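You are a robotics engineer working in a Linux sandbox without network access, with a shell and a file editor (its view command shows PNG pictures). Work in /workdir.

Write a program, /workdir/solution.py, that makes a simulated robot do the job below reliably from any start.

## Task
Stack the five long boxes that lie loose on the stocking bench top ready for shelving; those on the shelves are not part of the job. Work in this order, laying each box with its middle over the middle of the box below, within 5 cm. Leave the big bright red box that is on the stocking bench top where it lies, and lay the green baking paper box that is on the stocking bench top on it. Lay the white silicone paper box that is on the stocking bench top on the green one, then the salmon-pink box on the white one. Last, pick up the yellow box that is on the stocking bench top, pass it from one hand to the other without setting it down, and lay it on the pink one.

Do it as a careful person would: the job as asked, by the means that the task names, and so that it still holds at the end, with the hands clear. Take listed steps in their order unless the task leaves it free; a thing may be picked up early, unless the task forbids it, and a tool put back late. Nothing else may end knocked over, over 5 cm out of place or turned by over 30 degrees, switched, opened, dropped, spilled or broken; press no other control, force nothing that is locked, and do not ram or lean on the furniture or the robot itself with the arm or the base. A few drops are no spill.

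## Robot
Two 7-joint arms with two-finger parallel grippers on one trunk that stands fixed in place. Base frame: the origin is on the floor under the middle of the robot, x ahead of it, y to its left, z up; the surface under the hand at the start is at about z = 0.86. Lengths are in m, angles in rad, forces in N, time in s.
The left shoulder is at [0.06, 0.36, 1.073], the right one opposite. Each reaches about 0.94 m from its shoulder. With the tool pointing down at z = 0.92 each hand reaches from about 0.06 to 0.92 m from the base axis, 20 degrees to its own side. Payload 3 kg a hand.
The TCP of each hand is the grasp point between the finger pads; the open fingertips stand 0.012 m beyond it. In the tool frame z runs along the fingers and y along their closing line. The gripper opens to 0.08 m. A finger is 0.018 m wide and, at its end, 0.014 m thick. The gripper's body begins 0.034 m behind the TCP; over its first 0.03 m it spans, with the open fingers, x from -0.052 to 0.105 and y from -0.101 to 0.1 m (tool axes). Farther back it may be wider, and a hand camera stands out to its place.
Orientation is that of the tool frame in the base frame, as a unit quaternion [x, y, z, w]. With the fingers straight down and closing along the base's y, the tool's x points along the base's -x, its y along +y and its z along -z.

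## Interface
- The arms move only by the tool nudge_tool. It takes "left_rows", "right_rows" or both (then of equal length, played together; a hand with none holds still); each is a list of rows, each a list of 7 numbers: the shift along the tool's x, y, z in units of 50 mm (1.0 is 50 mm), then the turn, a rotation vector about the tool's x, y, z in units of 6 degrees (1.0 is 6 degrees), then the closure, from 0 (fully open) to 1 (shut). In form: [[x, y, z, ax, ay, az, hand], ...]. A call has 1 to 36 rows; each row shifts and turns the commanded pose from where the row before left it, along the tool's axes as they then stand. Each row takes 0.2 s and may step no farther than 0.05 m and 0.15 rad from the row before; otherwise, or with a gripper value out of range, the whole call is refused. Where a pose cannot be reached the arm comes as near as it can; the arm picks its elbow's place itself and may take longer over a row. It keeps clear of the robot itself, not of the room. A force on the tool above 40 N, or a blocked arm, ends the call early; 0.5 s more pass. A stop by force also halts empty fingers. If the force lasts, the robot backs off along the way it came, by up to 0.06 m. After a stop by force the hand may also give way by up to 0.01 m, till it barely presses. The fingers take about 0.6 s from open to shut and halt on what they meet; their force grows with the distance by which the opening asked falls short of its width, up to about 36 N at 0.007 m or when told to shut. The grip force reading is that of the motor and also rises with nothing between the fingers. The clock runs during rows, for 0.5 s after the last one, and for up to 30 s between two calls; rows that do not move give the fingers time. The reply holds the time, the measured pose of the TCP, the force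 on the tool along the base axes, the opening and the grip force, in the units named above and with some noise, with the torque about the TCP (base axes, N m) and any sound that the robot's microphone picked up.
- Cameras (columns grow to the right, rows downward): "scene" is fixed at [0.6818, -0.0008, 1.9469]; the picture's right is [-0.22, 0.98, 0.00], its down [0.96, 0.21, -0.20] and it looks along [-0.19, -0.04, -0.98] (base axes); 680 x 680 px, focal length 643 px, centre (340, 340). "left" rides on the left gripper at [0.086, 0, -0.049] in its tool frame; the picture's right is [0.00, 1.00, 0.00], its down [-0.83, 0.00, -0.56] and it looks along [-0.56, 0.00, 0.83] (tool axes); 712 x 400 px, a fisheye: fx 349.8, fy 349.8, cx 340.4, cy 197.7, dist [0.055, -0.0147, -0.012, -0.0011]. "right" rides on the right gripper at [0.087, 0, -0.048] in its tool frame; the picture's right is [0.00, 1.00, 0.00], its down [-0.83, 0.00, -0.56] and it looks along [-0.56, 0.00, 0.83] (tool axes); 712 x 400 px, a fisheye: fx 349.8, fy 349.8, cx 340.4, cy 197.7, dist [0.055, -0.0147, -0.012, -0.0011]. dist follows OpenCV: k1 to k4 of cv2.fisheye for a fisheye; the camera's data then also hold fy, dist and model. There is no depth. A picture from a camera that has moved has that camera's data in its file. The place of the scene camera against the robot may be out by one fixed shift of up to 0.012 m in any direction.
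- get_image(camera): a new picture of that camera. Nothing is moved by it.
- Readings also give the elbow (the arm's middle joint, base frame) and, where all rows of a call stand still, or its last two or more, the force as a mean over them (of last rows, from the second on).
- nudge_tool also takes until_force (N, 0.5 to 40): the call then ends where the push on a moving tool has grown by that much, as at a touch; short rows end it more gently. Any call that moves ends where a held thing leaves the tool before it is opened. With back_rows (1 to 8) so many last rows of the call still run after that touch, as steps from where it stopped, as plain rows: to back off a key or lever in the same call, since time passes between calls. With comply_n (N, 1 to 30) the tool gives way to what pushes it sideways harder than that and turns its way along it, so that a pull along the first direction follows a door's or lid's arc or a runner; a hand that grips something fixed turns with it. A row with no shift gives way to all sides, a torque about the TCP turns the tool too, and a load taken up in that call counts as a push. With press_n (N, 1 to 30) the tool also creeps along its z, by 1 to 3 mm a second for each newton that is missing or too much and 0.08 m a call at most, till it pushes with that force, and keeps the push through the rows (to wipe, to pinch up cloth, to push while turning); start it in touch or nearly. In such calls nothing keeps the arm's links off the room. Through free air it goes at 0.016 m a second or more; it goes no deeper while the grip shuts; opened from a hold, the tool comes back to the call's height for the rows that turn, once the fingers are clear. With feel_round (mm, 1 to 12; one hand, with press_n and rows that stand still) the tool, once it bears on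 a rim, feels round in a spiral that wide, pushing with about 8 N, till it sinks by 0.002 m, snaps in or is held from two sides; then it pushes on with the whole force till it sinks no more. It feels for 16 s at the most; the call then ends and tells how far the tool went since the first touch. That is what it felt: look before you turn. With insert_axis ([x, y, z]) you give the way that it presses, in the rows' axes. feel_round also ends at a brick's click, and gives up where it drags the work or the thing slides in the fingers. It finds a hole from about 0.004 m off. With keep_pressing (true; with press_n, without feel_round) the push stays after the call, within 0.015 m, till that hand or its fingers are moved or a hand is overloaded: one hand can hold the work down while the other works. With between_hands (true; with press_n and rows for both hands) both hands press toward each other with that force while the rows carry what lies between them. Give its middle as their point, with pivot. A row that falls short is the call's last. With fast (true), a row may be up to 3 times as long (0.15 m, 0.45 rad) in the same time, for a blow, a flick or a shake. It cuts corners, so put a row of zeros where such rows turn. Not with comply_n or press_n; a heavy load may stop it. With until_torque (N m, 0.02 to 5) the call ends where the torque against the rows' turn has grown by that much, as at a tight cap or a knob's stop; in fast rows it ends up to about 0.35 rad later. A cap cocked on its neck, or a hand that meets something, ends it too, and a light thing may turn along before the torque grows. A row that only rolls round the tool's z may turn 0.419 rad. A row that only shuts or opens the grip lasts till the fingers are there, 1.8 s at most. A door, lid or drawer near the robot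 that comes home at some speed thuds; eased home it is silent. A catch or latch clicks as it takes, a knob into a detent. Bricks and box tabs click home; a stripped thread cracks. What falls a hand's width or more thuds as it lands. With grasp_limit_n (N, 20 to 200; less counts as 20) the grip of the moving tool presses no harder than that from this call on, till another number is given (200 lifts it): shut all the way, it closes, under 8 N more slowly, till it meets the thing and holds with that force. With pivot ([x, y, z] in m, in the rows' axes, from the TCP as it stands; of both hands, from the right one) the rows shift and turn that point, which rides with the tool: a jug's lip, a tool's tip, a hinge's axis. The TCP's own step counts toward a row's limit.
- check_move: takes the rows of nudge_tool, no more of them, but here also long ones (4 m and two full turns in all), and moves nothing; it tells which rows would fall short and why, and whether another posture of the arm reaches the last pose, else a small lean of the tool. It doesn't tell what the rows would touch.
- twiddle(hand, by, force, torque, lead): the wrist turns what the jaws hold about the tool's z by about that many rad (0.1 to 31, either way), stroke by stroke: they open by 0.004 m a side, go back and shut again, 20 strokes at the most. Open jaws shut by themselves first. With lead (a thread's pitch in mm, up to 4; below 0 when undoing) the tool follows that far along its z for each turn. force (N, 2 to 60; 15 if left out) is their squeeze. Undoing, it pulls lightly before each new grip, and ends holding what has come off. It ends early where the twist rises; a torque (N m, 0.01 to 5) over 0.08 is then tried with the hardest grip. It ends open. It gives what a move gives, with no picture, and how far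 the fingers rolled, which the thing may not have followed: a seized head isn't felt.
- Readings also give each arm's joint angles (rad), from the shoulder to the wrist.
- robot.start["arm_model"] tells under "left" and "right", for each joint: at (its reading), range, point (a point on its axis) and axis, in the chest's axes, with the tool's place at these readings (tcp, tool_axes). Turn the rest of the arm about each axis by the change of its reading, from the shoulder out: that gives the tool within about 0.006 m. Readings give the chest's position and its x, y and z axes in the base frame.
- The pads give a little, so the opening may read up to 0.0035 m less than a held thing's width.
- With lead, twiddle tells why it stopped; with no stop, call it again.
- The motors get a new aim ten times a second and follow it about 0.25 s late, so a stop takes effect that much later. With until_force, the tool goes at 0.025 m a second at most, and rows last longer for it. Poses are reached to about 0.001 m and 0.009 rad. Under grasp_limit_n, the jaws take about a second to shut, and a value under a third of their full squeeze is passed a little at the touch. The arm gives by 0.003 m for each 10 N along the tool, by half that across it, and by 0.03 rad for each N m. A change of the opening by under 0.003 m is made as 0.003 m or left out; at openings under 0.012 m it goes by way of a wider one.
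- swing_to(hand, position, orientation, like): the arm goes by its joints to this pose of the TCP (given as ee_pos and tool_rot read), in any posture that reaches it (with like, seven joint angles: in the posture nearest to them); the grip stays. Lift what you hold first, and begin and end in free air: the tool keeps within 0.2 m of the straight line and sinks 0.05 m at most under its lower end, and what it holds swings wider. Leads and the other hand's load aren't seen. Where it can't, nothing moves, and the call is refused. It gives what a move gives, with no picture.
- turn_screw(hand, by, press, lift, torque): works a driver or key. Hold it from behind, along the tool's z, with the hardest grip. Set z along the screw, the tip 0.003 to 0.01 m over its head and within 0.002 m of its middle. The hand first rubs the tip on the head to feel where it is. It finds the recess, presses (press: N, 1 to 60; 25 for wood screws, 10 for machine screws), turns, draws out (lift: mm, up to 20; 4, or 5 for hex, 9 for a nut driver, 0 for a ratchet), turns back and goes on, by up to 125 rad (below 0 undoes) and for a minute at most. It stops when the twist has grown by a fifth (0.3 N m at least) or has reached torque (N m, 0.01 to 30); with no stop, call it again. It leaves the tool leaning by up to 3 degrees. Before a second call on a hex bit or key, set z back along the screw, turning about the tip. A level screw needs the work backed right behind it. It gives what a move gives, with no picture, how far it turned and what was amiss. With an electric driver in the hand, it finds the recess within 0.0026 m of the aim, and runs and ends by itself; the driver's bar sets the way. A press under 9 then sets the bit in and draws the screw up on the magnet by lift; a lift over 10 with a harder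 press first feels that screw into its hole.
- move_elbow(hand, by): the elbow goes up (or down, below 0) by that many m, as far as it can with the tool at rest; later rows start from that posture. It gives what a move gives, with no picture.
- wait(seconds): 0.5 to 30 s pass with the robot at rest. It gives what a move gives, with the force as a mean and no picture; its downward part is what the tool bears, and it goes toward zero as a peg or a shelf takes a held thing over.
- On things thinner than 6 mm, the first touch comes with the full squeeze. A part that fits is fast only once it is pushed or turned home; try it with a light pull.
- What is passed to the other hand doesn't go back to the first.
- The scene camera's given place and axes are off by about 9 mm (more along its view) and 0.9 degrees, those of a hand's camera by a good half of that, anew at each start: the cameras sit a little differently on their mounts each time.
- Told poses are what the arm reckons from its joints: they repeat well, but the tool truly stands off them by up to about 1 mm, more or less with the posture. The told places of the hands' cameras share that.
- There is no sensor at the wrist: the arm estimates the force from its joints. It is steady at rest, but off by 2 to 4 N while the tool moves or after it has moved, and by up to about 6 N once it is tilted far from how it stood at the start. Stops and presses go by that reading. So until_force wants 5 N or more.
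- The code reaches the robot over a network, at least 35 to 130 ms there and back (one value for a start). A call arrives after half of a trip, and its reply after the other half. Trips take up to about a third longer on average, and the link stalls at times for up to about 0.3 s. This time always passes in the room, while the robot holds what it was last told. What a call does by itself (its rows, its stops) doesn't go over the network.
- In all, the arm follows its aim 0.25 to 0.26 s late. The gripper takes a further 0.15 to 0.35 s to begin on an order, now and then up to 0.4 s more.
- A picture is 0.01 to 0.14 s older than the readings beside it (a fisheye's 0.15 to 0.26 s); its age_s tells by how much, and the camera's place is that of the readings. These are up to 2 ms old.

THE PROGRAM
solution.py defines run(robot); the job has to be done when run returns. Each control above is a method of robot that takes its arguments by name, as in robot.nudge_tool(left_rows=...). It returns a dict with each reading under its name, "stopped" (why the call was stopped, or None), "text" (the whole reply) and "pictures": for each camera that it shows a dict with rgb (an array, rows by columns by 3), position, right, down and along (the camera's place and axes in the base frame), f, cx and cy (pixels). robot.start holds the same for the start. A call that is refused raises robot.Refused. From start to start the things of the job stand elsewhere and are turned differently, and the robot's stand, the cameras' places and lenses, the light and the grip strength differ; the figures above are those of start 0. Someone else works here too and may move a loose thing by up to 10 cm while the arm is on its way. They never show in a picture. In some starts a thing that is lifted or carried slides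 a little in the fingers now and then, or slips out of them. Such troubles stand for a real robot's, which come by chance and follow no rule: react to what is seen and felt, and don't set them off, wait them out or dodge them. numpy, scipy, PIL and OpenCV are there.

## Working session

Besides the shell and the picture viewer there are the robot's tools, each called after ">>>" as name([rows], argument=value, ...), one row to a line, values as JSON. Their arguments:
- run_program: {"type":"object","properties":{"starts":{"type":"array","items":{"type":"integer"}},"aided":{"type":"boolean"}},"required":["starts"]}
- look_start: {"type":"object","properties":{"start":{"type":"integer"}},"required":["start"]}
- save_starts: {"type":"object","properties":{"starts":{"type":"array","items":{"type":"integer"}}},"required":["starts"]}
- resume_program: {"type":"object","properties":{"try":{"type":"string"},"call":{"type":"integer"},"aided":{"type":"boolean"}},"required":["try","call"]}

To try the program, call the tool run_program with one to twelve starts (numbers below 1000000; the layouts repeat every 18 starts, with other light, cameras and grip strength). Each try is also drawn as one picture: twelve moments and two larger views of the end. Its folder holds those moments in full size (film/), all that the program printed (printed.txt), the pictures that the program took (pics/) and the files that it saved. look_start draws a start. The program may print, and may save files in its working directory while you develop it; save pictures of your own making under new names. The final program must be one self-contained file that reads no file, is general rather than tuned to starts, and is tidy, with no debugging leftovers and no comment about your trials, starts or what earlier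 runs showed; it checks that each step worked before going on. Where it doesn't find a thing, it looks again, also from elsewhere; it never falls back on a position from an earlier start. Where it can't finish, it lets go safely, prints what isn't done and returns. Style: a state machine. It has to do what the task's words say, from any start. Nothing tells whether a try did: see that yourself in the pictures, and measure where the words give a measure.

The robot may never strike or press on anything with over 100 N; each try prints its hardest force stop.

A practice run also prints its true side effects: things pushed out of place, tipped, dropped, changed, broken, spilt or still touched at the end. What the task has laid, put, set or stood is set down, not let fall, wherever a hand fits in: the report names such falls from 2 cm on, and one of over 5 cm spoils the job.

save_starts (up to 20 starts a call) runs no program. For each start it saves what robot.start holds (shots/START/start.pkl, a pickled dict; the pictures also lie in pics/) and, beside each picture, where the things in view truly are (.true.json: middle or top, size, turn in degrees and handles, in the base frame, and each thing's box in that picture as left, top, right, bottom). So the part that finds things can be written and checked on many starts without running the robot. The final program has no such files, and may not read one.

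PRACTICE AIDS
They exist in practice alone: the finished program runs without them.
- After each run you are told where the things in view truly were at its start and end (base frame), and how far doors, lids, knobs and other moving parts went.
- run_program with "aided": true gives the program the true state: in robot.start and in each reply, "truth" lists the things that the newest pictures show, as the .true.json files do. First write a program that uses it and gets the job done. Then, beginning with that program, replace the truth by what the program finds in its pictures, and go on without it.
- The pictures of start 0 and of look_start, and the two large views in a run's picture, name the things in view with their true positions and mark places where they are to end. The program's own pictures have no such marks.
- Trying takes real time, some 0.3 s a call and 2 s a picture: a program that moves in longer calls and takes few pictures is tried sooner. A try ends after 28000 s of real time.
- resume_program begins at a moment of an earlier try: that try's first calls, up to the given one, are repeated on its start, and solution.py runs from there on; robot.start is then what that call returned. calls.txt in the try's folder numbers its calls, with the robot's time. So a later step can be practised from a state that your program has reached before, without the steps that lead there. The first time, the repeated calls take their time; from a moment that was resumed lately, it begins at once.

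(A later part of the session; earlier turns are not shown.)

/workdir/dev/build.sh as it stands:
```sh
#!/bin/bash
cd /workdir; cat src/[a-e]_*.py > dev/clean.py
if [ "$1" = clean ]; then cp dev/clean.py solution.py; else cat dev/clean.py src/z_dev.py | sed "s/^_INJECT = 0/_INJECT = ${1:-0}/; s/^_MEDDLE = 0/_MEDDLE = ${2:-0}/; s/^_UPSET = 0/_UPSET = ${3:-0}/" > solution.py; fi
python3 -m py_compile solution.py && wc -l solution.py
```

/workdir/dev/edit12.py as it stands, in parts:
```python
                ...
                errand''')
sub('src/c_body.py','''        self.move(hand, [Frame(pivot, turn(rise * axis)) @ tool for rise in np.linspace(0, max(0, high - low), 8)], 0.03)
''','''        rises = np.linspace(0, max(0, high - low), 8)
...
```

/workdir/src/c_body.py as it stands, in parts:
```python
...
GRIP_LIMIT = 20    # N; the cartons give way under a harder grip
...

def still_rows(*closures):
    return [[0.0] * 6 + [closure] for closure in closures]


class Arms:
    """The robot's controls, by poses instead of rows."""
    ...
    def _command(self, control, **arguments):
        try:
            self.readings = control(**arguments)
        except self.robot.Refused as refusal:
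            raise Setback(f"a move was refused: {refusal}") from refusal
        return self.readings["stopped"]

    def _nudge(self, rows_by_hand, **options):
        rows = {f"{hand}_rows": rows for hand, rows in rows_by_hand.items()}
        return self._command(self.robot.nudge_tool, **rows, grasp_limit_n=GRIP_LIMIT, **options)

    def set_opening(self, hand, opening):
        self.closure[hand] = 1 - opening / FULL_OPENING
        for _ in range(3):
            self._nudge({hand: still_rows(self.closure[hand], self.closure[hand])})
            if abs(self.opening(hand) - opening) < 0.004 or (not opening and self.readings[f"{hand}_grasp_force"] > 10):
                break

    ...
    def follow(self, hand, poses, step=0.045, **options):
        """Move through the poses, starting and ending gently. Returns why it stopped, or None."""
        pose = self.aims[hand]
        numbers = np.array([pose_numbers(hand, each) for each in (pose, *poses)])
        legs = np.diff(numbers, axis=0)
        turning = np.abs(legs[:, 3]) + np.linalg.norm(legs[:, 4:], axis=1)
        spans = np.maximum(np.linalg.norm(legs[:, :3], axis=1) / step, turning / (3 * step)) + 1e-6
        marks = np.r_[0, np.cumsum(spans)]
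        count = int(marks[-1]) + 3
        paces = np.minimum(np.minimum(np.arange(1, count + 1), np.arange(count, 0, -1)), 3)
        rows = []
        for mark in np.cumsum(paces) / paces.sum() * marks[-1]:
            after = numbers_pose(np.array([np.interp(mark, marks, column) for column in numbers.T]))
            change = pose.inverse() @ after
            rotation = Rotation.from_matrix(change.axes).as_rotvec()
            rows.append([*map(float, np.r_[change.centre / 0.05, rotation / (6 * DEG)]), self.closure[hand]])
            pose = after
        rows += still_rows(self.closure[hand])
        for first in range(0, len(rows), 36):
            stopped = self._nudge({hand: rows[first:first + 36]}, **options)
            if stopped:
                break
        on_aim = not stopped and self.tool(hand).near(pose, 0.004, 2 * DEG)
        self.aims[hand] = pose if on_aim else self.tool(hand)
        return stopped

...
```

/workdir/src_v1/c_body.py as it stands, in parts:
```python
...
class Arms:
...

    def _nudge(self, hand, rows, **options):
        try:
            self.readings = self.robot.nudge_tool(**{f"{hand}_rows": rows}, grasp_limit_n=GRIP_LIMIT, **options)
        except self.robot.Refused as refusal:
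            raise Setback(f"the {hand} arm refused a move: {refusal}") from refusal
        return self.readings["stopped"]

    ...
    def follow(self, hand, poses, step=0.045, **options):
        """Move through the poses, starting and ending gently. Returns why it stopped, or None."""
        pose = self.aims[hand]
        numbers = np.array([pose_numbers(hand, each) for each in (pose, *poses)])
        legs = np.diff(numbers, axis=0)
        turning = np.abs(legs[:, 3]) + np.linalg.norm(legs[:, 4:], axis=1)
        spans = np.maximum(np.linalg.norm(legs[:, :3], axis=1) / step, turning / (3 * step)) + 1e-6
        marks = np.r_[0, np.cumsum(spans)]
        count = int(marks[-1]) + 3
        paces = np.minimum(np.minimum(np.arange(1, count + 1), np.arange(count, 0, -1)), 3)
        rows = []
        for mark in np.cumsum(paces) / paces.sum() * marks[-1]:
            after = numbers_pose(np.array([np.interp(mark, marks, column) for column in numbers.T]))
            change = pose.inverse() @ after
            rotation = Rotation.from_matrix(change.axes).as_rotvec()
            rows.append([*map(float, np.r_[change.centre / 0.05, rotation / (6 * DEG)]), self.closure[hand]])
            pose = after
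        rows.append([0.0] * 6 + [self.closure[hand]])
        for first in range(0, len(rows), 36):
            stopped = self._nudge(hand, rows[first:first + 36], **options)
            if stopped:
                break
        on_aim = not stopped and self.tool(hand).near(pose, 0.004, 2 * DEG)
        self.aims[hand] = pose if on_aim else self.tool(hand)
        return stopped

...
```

```bash
cd /workdir && python3 - <<'E'
p='src/c_body.py'; s=open(p).read()
def rep(a,b):
    global s
    assert s.count(a)==1,a
    s=s.replace(a,b)
rep('''def still_rows(*closures):
    return [[0.0] * 6 + [closure] for closure in closures]


''','')
rep('''    def _nudge(self, rows_by_hand, **options):
        rows = {f"{hand}_rows": rows for hand, rows in rows_by_hand.items()}
        return self._command(self.robot.nudge_tool, **rows, grasp_limit_n=GRIP_LIMIT, **options)
''','''    def _nudge(self, hand, rows, **options):
        return self._command(self.robot.nudge_tool, **{f"{hand}_rows": rows}, grasp_limit_n=GRIP_LIMIT, **options)

    def _still_row(self, hand):
        return [0.0] * 6 + [self.closure[hand]]
''')
rep('self._nudge({hand: still_rows(self.closure[hand], self.closure[hand])})','self._nudge(hand, [self._still_row(hand)] * 2)')
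rep('rows += still_rows(self.closure[hand])','rows.append(self._still_row(hand))')
rep('self._nudge({hand: rows[first:first + 36]}, **options)','self._nudge(hand, rows[first:first + 36], **options)')
open(p,'w').write(s)
E
dev/build.sh clean; awk 'length>120{print FILENAME": "FNR}' solution.py; python3 -m pyflakes solution.py 2>&1 | head; diff dev/solution_v5.py solution.py; cp solution.py dev/solution_v6.py; md5sum solution.py
```

```text
1938 solution.py
python3.13: No module named pyflakes
636a637
> LIGHT_SQUEEZE = 0.002  # an opening this much under a carton's width holds it lightly
744,747d744
< def still_rows(*closures):
<     return [[0.0] * 6 + [closure] for closure in closures]
< 
< 
811,813c808,812
<     def _nudge(self, rows_by_hand, **options):
<         rows = {f"{hand}_rows": rows for hand, rows in rows_by_hand.items()}
<         return self._command(self.robot.nudge_tool, **rows, grasp_limit_n=GRIP_LIMIT, **options)
---
>     def _nudge(self, hand, rows, **options):
>         return self._command(self.robot.nudge_tool, **{f"{hand}_rows": rows}, grasp_limit_n=GRIP_LIMIT, **options)
> 
>     def _still_row(self, hand):
>         return [0.0] * 6 + [self.closure[hand]]
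818c817
<             self._nudge({hand: still_rows(self.closure[hand], self.closure[hand])})
---
>             self._nudge(hand, [self._still_row(hand)] * 2)
822,825c821,825
<     def swap_grips(self, giver, taker):
<         """Shut one hand, and open the other as soon as that is done: a carton is crushed by both grips."""
<         self.closure.update({giver: 0.0, taker: 1.0})
<         self._nudge({giver: still_rows(1.0, 0.0), taker: still_rows(1.0, 1.0)})
---
>     def shift_grip(self, giver, taker):
>         """Tighten one hand on what the other holds, and ease that one: two full grips crush a carton."""
>         light = self.opening(giver) - LIGHT_SQUEEZE
>         for hand, opening in ((taker, light), (giver, light), (taker, 0.0)):
>             self.set_opening(hand, opening)
844c844
<         rows += still_rows(self.closure[hand])
---
>         rows.append(self._still_row(hand))
846c846
<             stopped = self._nudge({hand: rows[first:first + 36]}, **options)
---
>             stopped = self._nudge(hand, rows[first:first + 36], **options)
1821c1821
<         self.arms.swap_grips(giver, taker)
---
>         self.arms.shift_grip(giver, taker)
1822a1823
>             self.arms.set_opening(giver, 0.0)
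3a21625304e39c77de9df9cf4b90d7bd  solution.py
```

>>> run_program(starts=[830016,830017,830018,830019,830020,830021,830022,830023,830024])

```text
start 830016: the program ran to its end; ended at 288 s after 169 calls; force stops 0; side effects: none; picture: runs/085_start830016/film.png
truly, at the start (base frame, m): baking paper box middle [0.465, -0.147, 0.889], turned -93.0 degrees; zip bag box middle [0.67, -0.251, 0.891], turned 78.0 degrees; silicone paper box middle [0.832, -0.12, 0.885], turned -97.0 degrees; kitchen foil box middle [0.755, 0.23, 0.888], turned -90.0 degrees; cling film box middle [0.525, 0.251, 0.885], turned 77.0 degrees; front carton flap middle [0.894, 0.205, 1.007], turned to 128.0 degrees (shut 0.0, open 150.0); delivery note middle [0.71, 0.42, 0.86], turned -94.0 degrees; rubber stamp middle [0.83, 0.415, 0.899], turned -82.0 degrees
truly, at the end (base frame, m): baking paper box middle [0.67, -0.25, 0.951], turned -101.0 degrees; zip bag box middle [0.67, -0.251, 0.891], turned 79.0 degrees; silicone paper box middle [0.669, -0.251, 1.004], turned -101.0 degrees; kitchen foil box middle [0.669, -0.25, 1.057], turned -101.0 degrees; cling film box middle [0.668, -0.25, 1.109], turned 79.0 degrees; ink pad middle [0.52, 0.55, 0.868], turned -90.0 degrees; sponge middle [0.52, 0.7, 0.876]
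truly, parts that move: front carton flap turns from 0 (shut) to 150 (open) degrees: 128 at the start, 128 to 128.1 on the way, 128.1 at the end; right carton flap turns from 0 (shut) to 150 (open) degrees: 112 at the start, 112 to 112 on the way, 112 at the end; right cupboard door turns from 0 (shut) to 105 (open) degrees: 0 at the start, 0 to 0 on the way, 0 at the end; left carton flap turns from 0 (shut) to 150 (open) degrees: 108 at the start, 108 to 108 on the way, 108 at the end; clear key slides from 0 (shut) to 4 (open) mm: -0 at the start, -0 to -0 on the way, -0 at the end; print key slides from 0 (shut) to 4 (open) mm: -0 at the start, -0 to -0 on the way, -0 at the end
Setback in aim: the right hand did not get there: stopped in row 11 (right hand): the held thing left the tool; the commanded pose is now the measured one
The five boxes are stacked.

start 830017: the program ran to its end; ended at 214 s after 127 calls; force stops 0; side effects: none; picture: runs/085_start830017/film.png
truly, at the start (base frame, m): baking paper box middle [0.413, -0.263, 0.889], turned -94.0 degrees; zip bag box middle [0.566, -0.36, 0.891], turned 94.0 degrees; silicone paper box middle [0.709, -0.268, 0.885], turned -87.0 degrees; kitchen foil box middle [0.705, 0.18, 0.888], turned -90.0 degrees; cling film box middle [0.467, 0.108, 0.885], turned 7.0 degrees; front carton flap middle [0.844, 0.155, 1.007], turned to 128.0 degrees (shut 0.0, open 150.0); delivery note middle [0.66, 0.37, 0.86], turned -94.0 degrees; handle bag roll middle [0.929, 0.157, 0.935], turned -90.0 degrees; rubber stamp middle [0.78, 0.365, 0.899], turned -82.0 degrees; right carton flap middle [0.955, -0.019, 1.01], turned to 112.0 degrees (shut 0.0, open 150.0); handle bag roll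 middle [0.902, 0.157, 0.89], turned -90.0 degrees; left carton flap middle [0.955, 0.326, 1.011], turned to 108.0 degrees (shut 0.0, open 150.0)
truly, at the end (base frame, m): baking paper box middle [0.567, -0.359, 0.951], turned -86.0 degrees; zip bag box middle [0.566, -0.36, 0.891], turned 94.0 degrees; silicone paper box middle [0.568, -0.358, 1.004], turned -86.0 degrees; kitchen foil box middle [0.569, -0.358, 1.057], turned -86.0 degrees; cling film box middle [0.568, -0.347, 1.109], turned 94.0 degrees; sponge middle [0.47, 0.65, 0.876]; ink pad middle [0.47, 0.5, 0.868], turned -90.0 degrees
truly, parts that move: front carton flap turns from 0 (shut) to 150 (open) degrees: 128 at the start, 128 to 128 on the way, 128 at the end; right carton flap turns from 0 (shut) to 150 (open) degrees: 112 at the start, 112 to 112 on the way, 112 at the end; left carton flap turns from 0 (shut) to 150 (open) degrees: 108 at the start, 108 to 108 on the way, 108 at the end; clear key slides from 0 (shut) to 4 (open) mm: -0 at the start, -0 to -0 on the way, -0 at the end; back carton flap turns from 0 (shut) to 150 (open) degrees: 102 at the start, 102 to 102 on the way, 102 at the end
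The five boxes are stacked.

start 830018: the program ran to its end; ended at 241 s after 129 calls; force stops 0; side effects: none; picture: runs/085_start830018/film.png
truly, at the start (base frame, m): baking paper box middle [0.528, 0.048, 0.889], turned 3.0 degrees; zip bag box middle [0.591, -0.198, 0.891], turned 102.0 degrees; silicone paper box middle [0.78, -0.118, 0.885], turned -88.0 degrees; kitchen foil box middle [0.705, 0.28, 0.888], turned -90.0 degrees; cling film box middle [0.509, 0.205, 0.885], turned -29.0 degrees; front carton flap middle [0.844, 0.255, 1.007], turned to 128.0 degrees (shut 0.0, open 150.0); delivery note middle [0.66, 0.47, 0.86], turned -94.0 degrees; rubber stamp middle [0.78, 0.465, 0.899], turned -82.0 degrees; ink pad middle [0.47, 0.6, 0.868], turned -90.0 degrees
truly, at the end (base frame, m): baking paper box middle [0.591, -0.198, 0.95], turned -78.0 degrees; zip bag box middle [0.591, -0.198, 0.891], turned 102.0 degrees; silicone paper box middle [0.59, -0.198, 1.004], turned -78.0 degrees; kitchen foil box middle [0.591, -0.197, 1.057], turned -78.0 degrees; cling film box middle [0.591, -0.198, 1.109], turned -77.0 degrees; ink pad middle [0.47, 0.6, 0.868], turned -90.0 degrees; sponge middle [0.47, 0.75, 0.876]
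truly, parts that move: front carton flap turns from 0 (shut) to 150 (open) degrees: 128 at the start, 128 to 128 on the way, 128 at the end; right carton flap turns from 0 (shut) to 150 (open) degrees: 112 at the start, 112 to 112 on the way, 112 at the end; left carton flap turns from 0 (shut) to 150 (open) degrees: 108 at the start, 108 to 108 on the way, 108 at the end; clear key slides from 0 (shut) to 4 (open) mm: -0 at the start, -0 to -0 on the way, -0 at the end; print key slides from 0 (shut) to 4 (open) mm: -0 at the start, -0 to -0 on the way, -0 at the end
Setback in pass: the left hand did not get there: stopped in row 13 (left hand): the held thing left the tool; the commanded pose is now the measured one
The five boxes are stacked.

start 830019: the program ran to its end; ended at 242 s after 144 calls; force stops 0; side effects: none; picture: runs/085_start830019/film.png
truly, at the start (base frame, m): baking paper box middle [0.487, -0.232, 0.889], turned -66.0 degrees; zip bag box middle [0.684, -0.181, 0.891], turned 88.0 degrees; silicone paper box middle [0.79, -0.2, 0.885], turned -90.0 degrees; kitchen foil box middle [0.755, 0.18, 0.888], turned -90.0 degrees; cling film box middle [0.499, 0.217, 0.885], turned 107.0 degrees; front carton flap middle [0.894, 0.155, 1.007], turned to 128.0 degrees (shut 0.0, open 150.0); delivery note middle [0.71, 0.37, 0.86], turned -94.0 degrees
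truly, at the end (base frame, m): baking paper box middle [0.685, -0.178, 0.951], turned -93.0 degrees; zip bag box middle [0.684, -0.181, 0.891], turned 88.0 degrees; silicone paper box middle [0.686, -0.178, 1.004], turned -93.0 degrees; kitchen foil box middle [0.688, -0.18, 1.057], turned -93.0 degrees; cling film box middle [0.688, -0.181, 1.109], turned 87.0 degrees; sponge middle [0.52, 0.65, 0.876]; ink pad middle [0.52, 0.5, 0.868], turned -90.0 degrees
truly, parts that move: front carton flap turns from 0 (shut) to 150 (open) degrees: 128 at the start, 128 to 128 on the way, 128 at the end; right carton flap turns from 0 (shut) to 150 (open) degrees: 112 at the start, 112 to 112 on the way, 112 at the end; right cupboard door turns from 0 (shut) to 105 (open) degrees: 0 at the start, 0 to 0 on the way, 0 at the end; left carton flap turns from 0 (shut) to 150 (open) degrees: 108 at the start, 108 to 108 on the way, 108 at the end; clear key slides from 0 (shut) to 4 (open) mm: -0 at the start, -0 to -0 on the way, -0 at the end; back carton flap turns from 0 (shut) to 150 (open) degrees: 102 at the start, 102 to 102 on the way, 102 at the end; station power switch turns from -12 (shut) to 12 (open) degrees: 12 at the start, 12 to 12 on the way, 12 at the end
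The five boxes are stacked.

start 830020: the program ran to its end; ended at 183 s after 107 calls; force stops 0; side effects: none; picture: runs/085_start830020/film.png
truly, at the start (base frame, m): baking paper box middle [0.506, -0.39, 0.889], turned -89.0 degrees; zip bag box middle [0.672, -0.485, 0.891], turned 98.0 degrees; silicone paper box middle [0.8, -0.183, 0.885], turned -88.0 degrees; kitchen foil box middle [0.705, 0.08, 0.888], turned -90.0 degrees; cling film box middle [0.413, 0.172, 0.885], turned -95.0 degrees; front carton flap middle [0.844, 0.055, 1.007], turned to 128.0 degrees (shut 0.0, open 150.0); delivery note middle [0.66, 0.27, 0.86], turned -94.0 degrees; rubber stamp middle [0.78, 0.265, 0.899], turned -82.0 degrees; ink pad middle [0.47, 0.4, 0.868], turned -90.0 degrees
truly, at the end (base frame, m): baking paper box middle [0.674, -0.486, 0.951], turned -82.0 degrees; zip bag box middle [0.672, -0.485, 0.891], turned 98.0 degrees; silicone paper box middle [0.673, -0.486, 1.004], turned -82.0 degrees; kitchen foil box middle [0.673, -0.484, 1.057], turned -82.0 degrees; cling film box middle [0.672, -0.483, 1.109], turned -82.0 degrees; sponge middle [0.47, 0.55, 0.876]; ink pad middle [0.47, 0.4, 0.868], turned -90.0 degrees
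truly, parts that move: front carton flap turns from 0 (shut) to 150 (open) degrees: 128 at the start, 128 to 128 on the way, 128 at the end; right carton flap turns from 0 (shut) to 150 (open) degrees: 112 at the start, 112 to 112 on the way, 112 at the end; back carton flap turns from 0 (shut) to 150 (open) degrees: 102 at the start, 102 to 102 on the way, 102 at the end; left carton flap turns from 0 (shut) to 150 (open) degrees: 108 at the start, 108 to 108 on the way, 108 at the end; clear key slides from 0 (shut) to 4 (open) mm: -0 at the start, -0 to -0 on the way, -0 at the end; top bench drawer slides from 0 (shut) to 400 (open) mm: 0 at the start, 0 to 0 on the way, 0 at the end
The five boxes are stacked.

start 830021: the program ran to its end; ended at 211 s after 127 calls; force stops 0; side effects: none; picture: runs/085_start830021/film.png
truly, at the start (base frame, m): baking paper box middle [0.447, -0.324, 0.889], turned 110.0 degrees; zip bag box middle [0.593, -0.29, 0.891], turned -90.0 degrees; silicone paper box middle [0.759, -0.269, 0.885], turned 89.0 degrees; kitchen foil box middle [0.705, 0.08, 0.888], turned -90.0 degrees; cling film box middle [0.498, 0.028, 0.885], turned -40.0 degrees; delivery note middle [0.66, 0.27, 0.86], turned -94.0 degrees; ink pad middle [0.47, 0.4, 0.868], turned -90.0 degrees; front carton flap middle [0.844, 0.055, 1.007], turned to 128.0 degrees (shut 0.0, open 150.0)
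truly, at the end (base frame, m): baking paper box middle [0.594, -0.289, 0.951], turned 89.0 degrees; zip bag box middle [0.593, -0.29, 0.891], turned -90.0 degrees; silicone paper box middle [0.595, -0.289, 1.004], turned 89.0 degrees; kitchen foil box middle [0.595, -0.287, 1.057], turned -91.0 degrees; cling film box middle [0.596, -0.285, 1.109], turned -91.0 degrees; sponge middle [0.47, 0.55, 0.876]; ink pad middle [0.47, 0.4, 0.868], turned -90.0 degrees
truly, parts that move: front carton flap turns from 0 (shut) to 150 (open) degrees: 128 at the start, 128 to 128 on the way, 128 at the end; right carton flap turns from 0 (shut) to 150 (open) degrees: 112 at the start, 112 to 112 on the way, 112 at the end; left carton flap turns from 0 (shut) to 150 (open) degrees: 108 at the start, 108 to 108 on the way, 108 at the end; clear key slides from 0 (shut) to 4 (open) mm: -0 at the start, -0 to -0 on the way, -0 at the end; top bench drawer slides from 0 (shut) to 400 (open) mm: 0 at the start, 0 to 0 on the way, 0 at the end; print key slides from 0 (shut) to 4 (open) mm: -0 at the start, -0 to -0 on the way, -0 at the end
Setback in aim: the right hand did not get there: stopped in row 15 (right hand): the held thing left the tool; the commanded pose is now the measured one
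The five boxes are stacked.

start 830022: the program ran to its end; ended at 171 s after 107 calls; force stops 0; side effects: none; picture: runs/085_start830022/film.png
truly, at the start (base frame, m): baking paper box middle [0.437, -0.3, 0.889], turned 86.0 degrees; zip bag box middle [0.643, -0.29, 0.891], turned -90.0 degrees; silicone paper box middle [0.81, -0.329, 0.885], turned -105.0 degrees; kitchen foil box middle [0.755, 0.08, 0.888], turned -90.0 degrees; cling film box middle [0.531, 0.171, 0.885], turned -73.0 degrees
truly, at the end (base frame, m): baking paper box middle [0.645, -0.29, 0.951], turned 90.0 degrees; zip bag box middle [0.643, -0.29, 0.891], turned -90.0 degrees; silicone paper box middle [0.645, -0.288, 1.004], turned -90.0 degrees; kitchen foil box middle [0.645, -0.288, 1.057], turned -90.0 degrees; cling film box middle [0.645, -0.288, 1.109], turned -90.0 degrees; sponge middle [0.52, 0.55, 0.876]; ink pad middle [0.52, 0.4, 0.868], turned -90.0 degrees
truly, parts that move: right cupboard door turns from 0 (shut) to 105 (open) degrees: 0 at the start, 0 to 0 on the way, 0 at the end; right carton flap turns from 0 (shut) to 150 (open) degrees: 112 at the start, 112 to 112 on the way, 112 at the end; front carton flap turns from 0 (shut) to 150 (open) degrees: 128 at the start, 128 to 128 on the way, 128 at the end; left carton flap turns from 0 (shut) to 150 (open) degrees: 108 at the start, 108 to 108 on the way, 108 at the end; clear key slides from 0 (shut) to 4 (open) mm: -0 at the start, -0 to -0 on the way, -0 at the end; top bench drawer slides from 0 (shut) to 400 (open) mm: 0 at the start, 0 to 0 on the way, 0 at the end; print key slides from 0 (shut) to 4 (open) mm: -0 at the start, -0 to -0 on the way, -0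 at the end; station power switch turns from -12 (shut) to 12 (open) degrees: 12 at the start, 12 to 12 on the way, 12 at the end
The five boxes are stacked.

start 830023: the program ran to its end; ended at 204 s after 124 calls; force stops 0; side effects: none; picture: runs/085_start830023/film.png
truly, at the start (base frame, m): baking paper box middle [0.397, -0.354, 0.889], turned -89.0 degrees; zip bag box middle [0.543, -0.29, 0.891], turned -90.0 degrees; silicone paper box middle [0.645, -0.387, 0.885], turned 101.0 degrees; kitchen foil box middle [0.655, 0.08, 0.888], turned -90.0 degrees; cling film box middle [0.444, 0.012, 0.885], turned -178.0 degrees; front carton flap middle [0.794, 0.055, 1.007], turned to 128.0 degrees (shut 0.0, open 150.0); right carton flap middle [0.905, -0.119, 1.01], turned to 112.0 degrees (shut 0.0, open 150.0); handle bag roll middle [0.879, 0.057, 0.935], turned -90.0 degrees; handle bag roll middle [0.852, 0.057, 0.89], turned -90.0 degrees; delivery note middle [0.61, 0.27, 0.86], turned -94.0 degrees; rubber stamp middle [0.73, 0.265, 0.899], turned -82.0 degrees; open carton middle [0.905, 0.055, 0.916], turned -90.0 degrees; handle bag roll middle [0.931, 0.055, 0.935], turned -90.0 degrees
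truly, at the end (base frame, m): baking paper box middle [0.542, -0.289, 0.951], turned -90.0 degrees; zip bag box middle [0.543, -0.29, 0.891], turned -90.0 degrees; silicone paper box middle [0.541, -0.29, 1.004], turned 90.0 degrees; kitchen foil box middle [0.54, -0.289, 1.057], turned -90.0 degrees; cling film box middle [0.539, -0.286, 1.109], turned -90.0 degrees; sponge middle [0.42, 0.55, 0.876]; ink pad middle [0.42, 0.4, 0.868], turned -90.0 degrees; kitchen scale middle [0.655, 0.605, 0.869], turned 0.0 degrees
truly, parts that move: front carton flap turns from 0 (shut) to 150 (open) degrees: 128 at the start, 128 to 128 on the way, 128 at the end; right carton flap turns from 0 (shut) to 150 (open) degrees: 112 at the start, 112 to 112 on the way, 112 at the end; left carton flap turns from 0 (shut) to 150 (open) degrees: 108 at the start, 108 to 108 on the way, 108 at the end; clear key slides from 0 (shut) to 4 (open) mm: -0 at the start, -0 to -0 on the way, -0 at the end; print key slides from 0 (shut) to 4 (open) mm: -0 at the start, -0 to -0 on the way, -0 at the end
The five boxes are stacked.

start 830024: the program ran to its end; ended at 228 s after 130 calls; force stops 0; side effects: none; picture: runs/085_start830024/film.png
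truly, at the start (base frame, m): baking paper box middle [0.454, -0.048, 0.889], turned -96.0 degrees; zip bag box middle [0.659, -0.098, 0.891], turned -109.0 degrees; silicone paper box middle [0.824, -0.125, 0.885], turned 102.0 degrees; kitchen foil box middle [0.755, 0.28, 0.888], turned -90.0 degrees; cling film box middle [0.477, 0.332, 0.885], turned -69.0 degrees; delivery note middle [0.71, 0.47, 0.86], turned -94.0 degrees; front carton flap middle [0.894, 0.255, 1.007], turned to 128.0 degrees (shut 0.0, open 150.0); ink pad middle [0.52, 0.6, 0.868], turned -90.0 degrees; rubber stamp middle [0.83, 0.465, 0.899], turned -82.0 degrees
truly, at the end (base frame, m): baking paper box middle [0.659, -0.099, 0.951], turned -109.0 degrees; zip bag box middle [0.659, -0.098, 0.891], turned -109.0 degrees; silicone paper box middle [0.659, -0.103, 1.004], turned 71.0 degrees; kitchen foil box middle [0.658, -0.103, 1.057], turned -109.0 degrees; cling film box middle [0.658, -0.1, 1.109], turned -109.0 degrees; ink pad middle [0.52, 0.6, 0.868], turned -90.0 degrees; sponge middle [0.52, 0.75, 0.876]
truly, parts that move: front carton flap turns from 0 (shut) to 150 (open) degrees: 128 at the start, 128 to 128 on the way, 128 at the end; right cupboard door turns from 0 (shut) to 105 (open) degrees: 0 at the start, 0 to 0 on the way, 0 at the end; right carton flap turns from 0 (shut) to 150 (open) degrees: 112 at the start, 112 to 112 on the way, 112 at the end; left carton flap turns from 0 (shut) to 150 (open) degrees: 108 at the start, 108 to 108 on the way, 108 at the end; clear key slides from 0 (shut) to 4 (open) mm: -0 at the start, -0 to -0 on the way, -0 at the end; back carton flap turns from 0 (shut) to 150 (open) degrees: 102 at the start, 102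 to 102 on the way, 102 at the end; station power switch turns from -12 (shut) to 12 (open) degrees: 12 at the start, 12 to 12 on the way, 12 at the end
Setback in aim: the right hand did not get there: stopped in row 4 (right hand): the held thing left the tool; the commanded pose is now the measured one
The five boxes are stacked.
```

>>> run_program(starts=[830025,830026,830027,830028,830029,830030,830031,830032,830033])

```text
start 830025: the program ran to its end; ended at 324 s after 177 calls; force stops 1, the hardest at 40 N; side effects: none; picture: runs/086_start830025/film.png
truly, at the start (base frame, m): baking paper box middle [0.434, -0.414, 0.889], turned 84.0 degrees; zip bag box middle [0.551, -0.31, 0.891], turned -94.0 degrees; silicone paper box middle [0.736, -0.342, 0.885], turned -92.0 degrees; kitchen foil box middle [0.755, 0.08, 0.888], turned -90.0 degrees; cling film box middle [0.504, 0.144, 0.885], turned -82.0 degrees
truly, at the end (base frame, m): baking paper box middle [0.55, -0.309, 0.95], turned 86.0 degrees; zip bag box middle [0.551, -0.31, 0.891], turned -94.0 degrees; silicone paper box middle [0.551, -0.31, 1.004], turned -94.0 degrees; kitchen foil box middle [0.549, -0.311, 1.057], turned -93.0 degrees; cling film box middle [0.548, -0.315, 1.109], turned -93.0 degrees; sponge middle [0.52, 0.55, 0.876]; ink pad middle [0.52, 0.4, 0.868], turned -90.0 degrees
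truly, parts that move: front carton flap turns from 0 (shut) to 150 (open) degrees: 128 at the start, 128 to 128 on the way, 128 at the end; left carton flap turns from 0 (shut) to 150 (open) degrees: 108 at the start, 108 to 108 on the way, 108 at the end; clear key slides from 0 (shut) to 4 (open) mm: -0 at the start, -0 to -0 on the way, -0 at the end; right carton flap turns from 0 (shut) to 150 (open) degrees: 112 at the start, 112 to 112 on the way, 112 at the end; back carton flap turns from 0 (shut) to 150 (open) degrees: 102 at the start, 102 to 102 on the way, 102 at the end; print key slides from 0 (shut) to 4 (open) mm: -0 at the start, -0 to -0 on the way, -0 at the end; station power switch turns from -12 (shut) to 12 (open) degrees: 12 at the start, 12 to 12 on the way, 12 at the end
Setback in pull: the green box would not be drawn aside: stopped in row 6 (right hand): the force on the tool passed its limit at 40 N (the readings are from after the stop); the commanded pose is now the measured one
Setback in aim: the right hand did not get there: stopped in row 6 (right hand): the held thing left the tool; the commanded pose is now the measured one
Setback in aim: the right hand did not get there: stopped in row 8 (right hand): the held thing left the tool; the commanded pose is now the measured one
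The five boxes are stacked.

start 830026: the program ran to its end; ended at 258 s after 148 calls; force stops 0; side effects: none; picture: runs/086_start830026/film.png
truly, at the start (base frame, m): baking paper box middle [0.469, -0.142, 0.889], turned -102.0 degrees; zip bag box middle [0.603, -0.129, 0.891], turned -91.0 degrees; silicone paper box middle [0.782, -0.199, 0.885], turned 77.0 degrees; kitchen foil box middle [0.755, 0.23, 0.888], turned -90.0 degrees; cling film box middle [0.518, 0.291, 0.885], turned 45.0 degrees; front carton flap middle [0.894, 0.205, 1.007], turned to 128.0 degrees (shut 0.0, open 150.0); right carton flap middle [1.005, 0.031, 1.01], turned to 112.0 degrees (shut 0.0, open 150.0); handle bag roll middle [0.979, 0.207, 0.935], turned -90.0 degrees; delivery note middle [0.71, 0.42, 0.86], turned -94.0 degrees; handle bag roll middle [0.952, 0.207, 0.89], turned -90.0 degrees; rubber stamp middle [0.83, 0.415, 0.899], turned -82.0 degrees
truly, at the end (base frame, m): baking paper box middle [0.602, -0.129, 0.951], turned -91.0 degrees; zip bag box middle [0.603, -0.129, 0.891], turned -91.0 degrees; silicone paper box middle [0.601, -0.131, 1.004], turned 89.0 degrees; kitchen foil box middle [0.6, -0.131, 1.057], turned -91.0 degrees; cling film box middle [0.602, -0.131, 1.109], turned 88.0 degrees; ink pad middle [0.52, 0.55, 0.868], turned -90.0 degrees; sponge middle [0.52, 0.7, 0.876]
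truly, parts that move: front carton flap turns from 0 (shut) to 150 (open) degrees: 128 at the start, 128 to 128 on the way, 128 at the end; right carton flap turns from 0 (shut) to 150 (open) degrees: 112 at the start, 112 to 112 on the way, 112 at the end; right cupboard door turns from 0 (shut) to 105 (open) degrees: 0 at the start, 0 to 0 on the way, 0 at the end; left carton flap turns from 0 (shut) to 150 (open) degrees: 108 at the start, 108 to 108 on the way, 108 at the end; clear key slides from 0 (shut) to 4 (open) mm: -0 at the start, -0 to -0 on the way, -0 at the end; kitchen scale tare button slides from 0 (shut) to 2 (open) mm: -0 at the start, -0 to -0 on the way, -0 at the end; print key slides from 0 (shut) to 4 (open) mm: -0 at the start, -0 to -0 on the way, -0 at the end; station power switch turns from -12 (shut) to 12 (open) degrees: 12 at the start, 12 to 12 on the way, 12 at the end
Setback in aim: the right hand did not get there: stopped in row 7 (right hand): the held thing left the tool; the commanded pose is now the measured one
Setback in aim: the right hand did not get there: stopped in row 7 (right hand): the held thing left the tool; the commanded pose is now the measured one
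The five boxes are stacked.

start 830027: the program ran to its end; ended at 179 s after 107 calls; force stops 0; side effects: none; picture: runs/086_start830027/film.png
truly, at the start (base frame, m): baking paper box middle [0.364, -0.094, 0.889], turned 102.0 degrees; zip bag box middle [0.543, -0.09, 0.891], turned -90.0 degrees; silicone paper box middle [0.697, -0.067, 0.885], turned -95.0 degrees; kitchen foil box middle [0.655, 0.28, 0.888], turned -90.0 degrees; cling film box middle [0.464, 0.343, 0.885], turned -72.0 degrees; front carton flap middle [0.794, 0.255, 1.007], turned to 128.0 degrees (shut 0.0, open 150.0); delivery note middle [0.61, 0.47, 0.86], turned -94.0 degrees; rubber stamp middle [0.73, 0.465, 0.899], turned -82.0 degrees; handle bag roll middle [0.879, 0.257, 0.935], turned -90.0 degrees; handle bag roll middle [0.852, 0.257, 0.89], turned -90.0 degrees; right carton flap middle [0.905, 0.081, 1.01], turned to 112.0 degrees (shut 0.0, open 150.0); open carton middle [0.905, 0.255, 0.916], turned -90.0 degrees; left carton flap middle [0.905, 0.426, 1.011], turned to 108.0 degrees (shut 0.0, open 150.0); handle bag roll middle [0.931, 0.255, 0.935], turned -90.0 degrees
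truly, at the end (base frame, m): baking paper box middle [0.543, -0.089, 0.951], turned 90.0 degrees; zip bag box middle [0.543, -0.09, 0.891], turned -90.0 degrees; silicone paper box middle [0.541, -0.092, 1.004], turned -90.0 degrees; kitchen foil box middle [0.541, -0.093, 1.057], turned -91.0 degrees; cling film box middle [0.544, -0.088, 1.109], turned -90.0 degrees; ink pad middle [0.42, 0.6, 0.868], turned -90.0 degrees; sponge middle [0.42, 0.75, 0.876]; delivery note middle [0.611, 0.47, 0.86], turned -94.0 degrees
truly, parts that move: front carton flap turns from 0 (shut) to 150 (open) degrees: 128 at the start, 128 to 128 on the way, 128 at the end; right carton flap turns from 0 (shut) to 150 (open) degrees: 112 at the start, 112 to 112 on the way, 112 at the end; left carton flap turns from 0 (shut) to 150 (open) degrees: 108 at the start, 108 to 108 on the way, 108 at the end; back carton flap turns from 0 (shut) to 150 (open) degrees: 102 at the start, 102 to 102 on the way, 102 at the end; clear key slides from 0 (shut) to 4 (open) mm: -0 at the start, -0 to -0 on the way, -0 at the end; print key slides from 0 (shut) to 4 (open) mm: -0 at the start, -0 to -0 on the way, -0 at the end; station power switch turns from -12 (shut) to 12 (open) degrees: 12 at the start, 12 to 12 on the way, 12 at the end
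The five boxes are stacked.

start 830028: the program ran to its end; ended at 212 s after 130 calls; force stops 0; side effects: none; picture: runs/086_start830028/film.png
truly, at the start (base frame, m): baking paper box middle [0.407, -0.368, 0.889], turned 73.0 degrees; zip bag box middle [0.543, -0.29, 0.891], turned -90.0 degrees; silicone paper box middle [0.726, -0.367, 0.885], turned -85.0 degrees; kitchen foil box middle [0.655, 0.08, 0.888], turned -90.0 degrees; cling film box middle [0.434, 0.182, 0.885], turned 48.0 degrees; front carton flap middle [0.794, 0.055, 1.007], turned to 128.0 degrees (shut 0.0, open 150.0); right carton flap middle [0.905, -0.119, 1.01], turned to 112.0 degrees (shut 0.0, open 150.0); handle bag roll middle [0.879, 0.057, 0.935], turned -90.0 degrees; handle bag roll middle [0.852, 0.057, 0.89], turned -90.0 degrees; handle bag roll middle [0.931, 0.055, 0.935], turned -90.0 degrees; open carton middle [0.905, 0.055, 0.916], turned -90.0 degrees; rubber stamp middle [0.73, 0.265, 0.899], turned -82.0 degrees; left carton flap middle [0.905, 0.226, 1.011], turned to 108.0 degrees (shut 0.0, open 150.0); delivery note middle [0.61, 0.27, 0.86], turned -94.0 degrees; back carton flap middle [1.0, 0.055, 1.016], turned to 102.0 degrees (shut 0.0, open 150.0); handle bag roll middle [0.958, 0.053, 0.89], turned -90.0 degrees
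truly, at the end (base frame, m): baking paper box middle [0.544, -0.289, 0.95], turned 90.0 degrees; zip bag box middle [0.543, -0.29, 0.891], turned -90.0 degrees; silicone paper box middle [0.545, -0.29, 1.004], turned -90.0 degrees; kitchen foil box middle [0.545, -0.289, 1.056], turned -90.0 degrees; cling film box middle [0.545, -0.289, 1.109], turned 91.0 degrees; sponge middle [0.42, 0.55, 0.876]; ink pad middle [0.42, 0.4, 0.868], turned -90.0 degrees; kitchen scale middle [0.655, 0.605, 0.869], turned 0.0 degrees
truly, parts that move: front carton flap turns from 0 (shut) to 150 (open) degrees: 128 at the start, 128 to 128 on the way, 128 at the end; right carton flap turns from 0 (shut) to 150 (open) degrees: 112 at the start, 112 to 112 on the way, 112 at the end; left carton flap turns from 0 (shut) to 150 (open) degrees: 108 at the start, 108 to 108 on the way, 108 at the end; back carton flap turns from 0 (shut) to 150 (open) degrees: 102 at the start, 102 to 102 on the way, 102 at the end; clear key slides from 0 (shut) to 4 (open) mm: -0 at the start, -0 to -0 on the way, -0 at the end; print key slides from 0 (shut) to 4 (open) mm: -0 at the start, -0 to -0 on the way, -0 at the end; kitchen scale tare button slides from 0 (shut) to 2 (open) mm: -0 at the start, -0 to -0 on the way, -0 at the end; station power switch turns from -12 (shut) to 12 (open) degrees: 12 at the start, 12 to 12 on the way, 12 at the end
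Setback in lay: the right hand did not get there: stopped in row 7 (right hand): the held thing left the tool; the commanded pose is now the measured one
The five boxes are stacked.

start 830029: the program ran to its end; ended at 172 s after 107 calls; force stops 0; side effects: none; picture: runs/086_start830029/film.png
truly, at the start (base frame, m): baking paper box middle [0.51, -0.288, 0.889], turned -71.0 degrees; zip bag box middle [0.643, -0.14, 0.891], turned -90.0 degrees; silicone paper box middle [0.802, -0.197, 0.885], turned -117.0 degrees; kitchen foil box middle [0.755, 0.23, 0.888], turned -90.0 degrees; cling film box middle [0.59, 0.307, 0.885], turned -77.0 degrees; front carton flap middle [0.894, 0.205, 1.007], turned to 128.0 degrees (shut 0.0, open 150.0); handle bag roll middle [0.979, 0.207, 0.935], turned -90.0 degrees; right carton flap middle [1.005, 0.031, 1.01], turned to 112.0 degrees (shut 0.0, open 150.0); handle bag roll middle [0.952, 0.207, 0.89], turned -90.0 degrees; delivery note middle [0.71, 0.42, 0.86], turned -94.0 degrees; rubber stamp middle [0.83, 0.415, 0.899], turned -82.0 degrees; left carton flap middle [1.005, 0.376, 1.011], turned to 108.0 degrees (shut 0.0, open 150.0); open carton middle [1.005, 0.205, 0.916], turned -90.0 degrees; handle bag roll middle [1.031, 0.205, 0.935], turned -90.0 degrees; handle bag roll middle [1.005, 0.205, 0.89], turned -90.0 degrees
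truly, at the end (base frame, m): baking paper box middle [0.642, -0.14, 0.95], turned -90.0 degrees; zip bag box middle [0.643, -0.14, 0.891], turned -90.0 degrees; silicone paper box middle [0.641, -0.141, 1.004], turned -90.0 degrees; kitchen foil box middle [0.639, -0.141, 1.056], turned -90.0 degrees; cling film box middle [0.639, -0.142, 1.109], turned -90.0 degrees; ink pad middle [0.52, 0.55, 0.868], turned -90.0 degrees; sponge middle [0.52, 0.7, 0.876]
truly, parts that move: front carton flap turns from 0 (shut) to 150 (open) degrees: 128 at the start, 128 to 128 on the way, 128 at the end; right carton flap turns from 0 (shut) to 150 (open) degrees: 112 at the start, 112 to 112 on the way, 112 at the end; left carton flap turns from 0 (shut) to 150 (open) degrees: 108 at the start, 108 to 108 on the way, 108 at the end; right cupboard door turns from 0 (shut) to 105 (open) degrees: 0 at the start, 0 to 0 on the way, 0 at the end; clear key slides from 0 (shut) to 4 (open) mm: -0 at the start, -0 to -0 on the way, -0 at the end; print key slides from 0 (shut) to 4 (open) mm: -0 at the start, -0 to -0 on the way, -0 at the end; station power switch turns from -12 (shut) to 12 (open) degrees: 12 at the start, 12 to 12 on the way, 12 at the end
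The five boxes are stacked.

start 830030: the program ran to its end; ended at 206 s after 126 calls; force stops 0; side effects: none; picture: runs/086_start830030/film.png
truly, at the start (base frame, m): baking paper box middle [0.536, -0.255, 0.889], turned -90.0 degrees; zip bag box middle [0.702, -0.31, 0.891], turned 82.0 degrees; silicone paper box middle [0.862, -0.361, 0.885], turned -85.0 degrees; kitchen foil box middle [0.805, 0.13, 0.888], turned -90.0 degrees; cling film box middle [0.685, 0.194, 0.885], turned 88.0 degrees; front carton flap middle [0.944, 0.105, 1.007], turned to 128.0 degrees (shut 0.0, open 150.0); delivery note middle [0.76, 0.32, 0.86], turned -94.0 degrees; rubber stamp middle [0.88, 0.315, 0.899], turned -82.0 degrees; ink pad middle [0.57, 0.45, 0.868], turned -90.0 degrees
truly, at the end (base frame, m): baking paper box middle [0.705, -0.31, 0.951], turned -98.0 degrees; zip bag box middle [0.702, -0.31, 0.891], turned 82.0 degrees; silicone paper box middle [0.705, -0.312, 1.004], turned -99.0 degrees; kitchen foil box middle [0.707, -0.31, 1.057], turned -99.0 degrees; cling film box middle [0.706, -0.311, 1.109], turned 81.0 degrees; sponge middle [0.57, 0.6, 0.876]; ink pad middle [0.57, 0.45, 0.868], turned -90.0 degrees
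truly, parts that move: front carton flap turns from 0 (shut) to 150 (open) degrees: 128 at the start, 128 to 128 on the way, 128 at the end; right cupboard door turns from 0 (shut) to 105 (open) degrees: 0 at the start, 0 to 0 on the way, 0 at the end; right carton flap turns from 0 (shut) to 150 (open) degrees: 112 at the start, 112 to 112 on the way, 112 at the end; left carton flap turns from 0 (shut) to 150 (open) degrees: 108 at the start, 108 to 108 on the way, 108 at the end; clear key slides from 0 (shut) to 4 (open) mm: -0 at the start, -0 to -0 on the way, -0 at the end; print key slides from 0 (shut) to 4 (open) mm: -0 at the start, -0 to -0 on the way, -0 at the end; station power switch turns from -12 (shut) to 12 (open) degrees: 12 at the start, 12 to 12 on the way, 12 at the end; kitchen scale tare button slides from 0 (shut) to 2 (open) mm: -0 at the start, -0 to -0 on the way, -0 at the end
The five boxes are stacked.

start 830031: the program ran to its end; ended at 208 s after 124 calls; force stops 0; side effects: none; picture: runs/086_start830031/film.png
truly, at the start (base frame, m): baking paper box middle [0.491, -0.325, 0.889], turned 86.0 degrees; zip bag box middle [0.658, -0.383, 0.891], turned -86.0 degrees; silicone paper box middle [0.749, -0.221, 0.885], turned 93.0 degrees; kitchen foil box middle [0.705, 0.13, 0.888], turned -90.0 degrees; cling film box middle [0.451, 0.153, 0.885], turned -99.0 degrees; front carton flap middle [0.844, 0.105, 1.007], turned to 128.0 degrees (shut 0.0, open 150.0); rubber stamp middle [0.78, 0.315, 0.899], turned -82.0 degrees; left carton flap middle [0.955, 0.276, 1.011], turned to 108.0 degrees (shut 0.0, open 150.0); handle bag roll middle [0.929, 0.107, 0.935], turned -90.0 degrees; delivery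 note middle [0.66, 0.32, 0.86], turned -94.0 degrees; handle bag roll middle [0.902, 0.107, 0.89], turned -90.0 degrees; handle bag roll middle [0.981, 0.105, 0.935], turned -90.0 degrees; right carton flap middle [0.955, -0.069, 1.01], turned to 112.0 degrees (shut 0.0, open 150.0); open carton middle [0.955, 0.105, 0.916], turned -90.0 degrees; clear key middle [0.843, 0.404, 0.901], slid to -0.0 (shut 0.0, open 0.004); back carton flap middle [1.05, 0.105, 1.016], turned to 102.0 degrees (shut 0.0, open 150.0)
truly, at the end (base frame, m): baking paper box middle [0.658, -0.382, 0.951], turned 94.0 degrees; zip bag box middle [0.658, -0.383, 0.891], turned -86.0 degrees; silicone paper box middle [0.657, -0.381, 1.004], turned 94.0 degrees; kitchen foil box middle [0.655, -0.379, 1.057], turned -86.0 degrees; cling film box middle [0.654, -0.38, 1.109], turned -86.0 degrees; sponge middle [0.47, 0.6, 0.876]; ink pad middle [0.47, 0.45, 0.868], turned -90.0 degrees
truly, parts that move: front carton flap turns from 0 (shut) to 150 (open) degrees: 128 at the start, 128 to 128 on the way, 128 at the end; left carton flap turns from 0 (shut) to 150 (open) degrees: 108 at the start, 108 to 108 on the way, 108 at the end; right carton flap turns from 0 (shut) to 150 (open) degrees: 112 at the start, 112 to 112 on the way, 112 at the end; clear key slides from 0 (shut) to 4 (open) mm: -0 at the start, -0 to -0 on the way, -0 at the end; back carton flap turns from 0 (shut) to 150 (open) degrees: 102 at the start, 102 to 102 on the way, 102 at the end; top bench drawer slides from 0 (shut) to 400 (open) mm: 0 at the start, 0 to 0 on the way, 0 at the end
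The five boxes are stacked.

start 830032: the program ran to its end; ended at 180 s after 107 calls; force stops 0; side effects: none; picture: runs/086_start830032/film.png
truly, at the start (base frame, m): baking paper box middle [0.41, -0.116, 0.889], turned -90.0 degrees; zip bag box middle [0.524, -0.139, 0.891], turned 99.0 degrees; silicone paper box middle [0.694, -0.262, 0.885], turned 74.0 degrees; kitchen foil box middle [0.655, 0.23, 0.888], turned -90.0 degrees; cling film box middle [0.445, 0.262, 0.885], turned -63.0 degrees; front carton flap middle [0.794, 0.205, 1.007], turned to 128.0 degrees (shut 0.0, open 150.0); delivery note middle [0.61, 0.42, 0.86], turned -94.0 degrees
truly, at the end (base frame, m): baking paper box middle [0.524, -0.139, 0.951], turned -80.0 degrees; zip bag box middle [0.524, -0.139, 0.891], turned 99.0 degrees; silicone paper box middle [0.523, -0.139, 1.004], turned 99.0 degrees; kitchen foil box middle [0.522, -0.137, 1.057], turned -81.0 degrees; cling film box middle [0.521, -0.136, 1.109], turned -81.0 degrees; ink pad middle [0.42, 0.55, 0.868], turned -90.0 degrees; sponge middle [0.42, 0.7, 0.876]; delivery note middle [0.612, 0.42, 0.86], turned -94.0 degrees
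truly, parts that move: front carton flap turns from 0 (shut) to 150 (open) degrees: 128 at the start, 128 to 128 on the way, 128 at the end; right carton flap turns from 0 (shut) to 150 (open) degrees: 112 at the start, 112 to 112 on the way, 112 at the end; back carton flap turns from 0 (shut) to 150 (open) degrees: 102 at the start, 102 to 102 on the way, 102 at the end; left carton flap turns from 0 (shut) to 150 (open) degrees: 108 at the start, 108 to 108 on the way, 108 at the end; clear key slides from 0 (shut) to 4 (open) mm: -0 at the start, -0 to -0 on the way, -0 at the end; print key slides from 0 (shut) to 4 (open) mm: -0 at the start, -0 to -0 on the way, -0 at the end; station power switch turns from -12 (shut) to 12 (open) degrees: 12 at the start, 12 to 12 on the way, 12 at the end
The five boxes are stacked.

start 830033: the program ran to its end; ended at 183 s after 107 calls; force stops 0; side effects: none; picture: runs/086_start830033/film.png
truly, at the start (base frame, m): baking paper box middle [0.392, -0.181, 0.889], turned 79.0 degrees; zip bag box middle [0.587, -0.253, 0.891], turned 105.0 degrees; silicone paper box middle [0.74, -0.195, 0.885], turned -78.0 degrees; kitchen foil box middle [0.655, 0.23, 0.888], turned -90.0 degrees; cling film box middle [0.469, 0.269, 0.885], turned -79.0 degrees; front carton flap middle [0.794, 0.205, 1.007], turned to 128.0 degrees (shut 0.0, open 150.0); right carton flap middle [0.905, 0.031, 1.01], turned to 112.0 degrees (shut 0.0, open 150.0); handle bag roll middle [0.879, 0.207, 0.935], turned -90.0 degrees; handle bag roll middle [0.852, 0.207, 0.89], turned -90.0 degrees; delivery note middle [0.61, 0.42, 0.86], turned -94.0 degrees; rubber stamp middle [0.73, 0.415, 0.899], turned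 -82.0 degrees
truly, at the end (base frame, m): baking paper box middle [0.589, -0.252, 0.95], turned 105.0 degrees; zip bag box middle [0.587, -0.253, 0.891], turned 105.0 degrees; silicone paper box middle [0.588, -0.251, 1.004], turned -75.0 degrees; kitchen foil box middle [0.586, -0.249, 1.056], turned -75.0 degrees; cling film box middle [0.586, -0.246, 1.109], turned -75.0 degrees; ink pad middle [0.42, 0.55, 0.868], turned -90.0 degrees; sponge middle [0.42, 0.7, 0.876]; delivery note middle [0.61, 0.42, 0.86], turned -94.0 degrees
truly, parts that move: front carton flap turns from 0 (shut) to 150 (open) degrees: 128 at the start, 128 to 128 on the way, 128 at the end; right carton flap turns from 0 (shut) to 150 (open) degrees: 112 at the start, 112 to 112 on the way, 112 at the end; left carton flap turns from 0 (shut) to 150 (open) degrees: 108 at the start, 108 to 108 on the way, 108 at the end; clear key slides from 0 (shut) to 4 (open) mm: -0 at the start, -0 to -0 on the way, -0 at the end; station power switch turns from -12 (shut) to 12 (open) degrees: 12 at the start, 12 to 12 on the way, 12 at the end; print key slides from 0 (shut) to 4 (open) mm: -0 at the start, -0 to -0 on the way, -0 at the end
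The five boxes are stacked.
```

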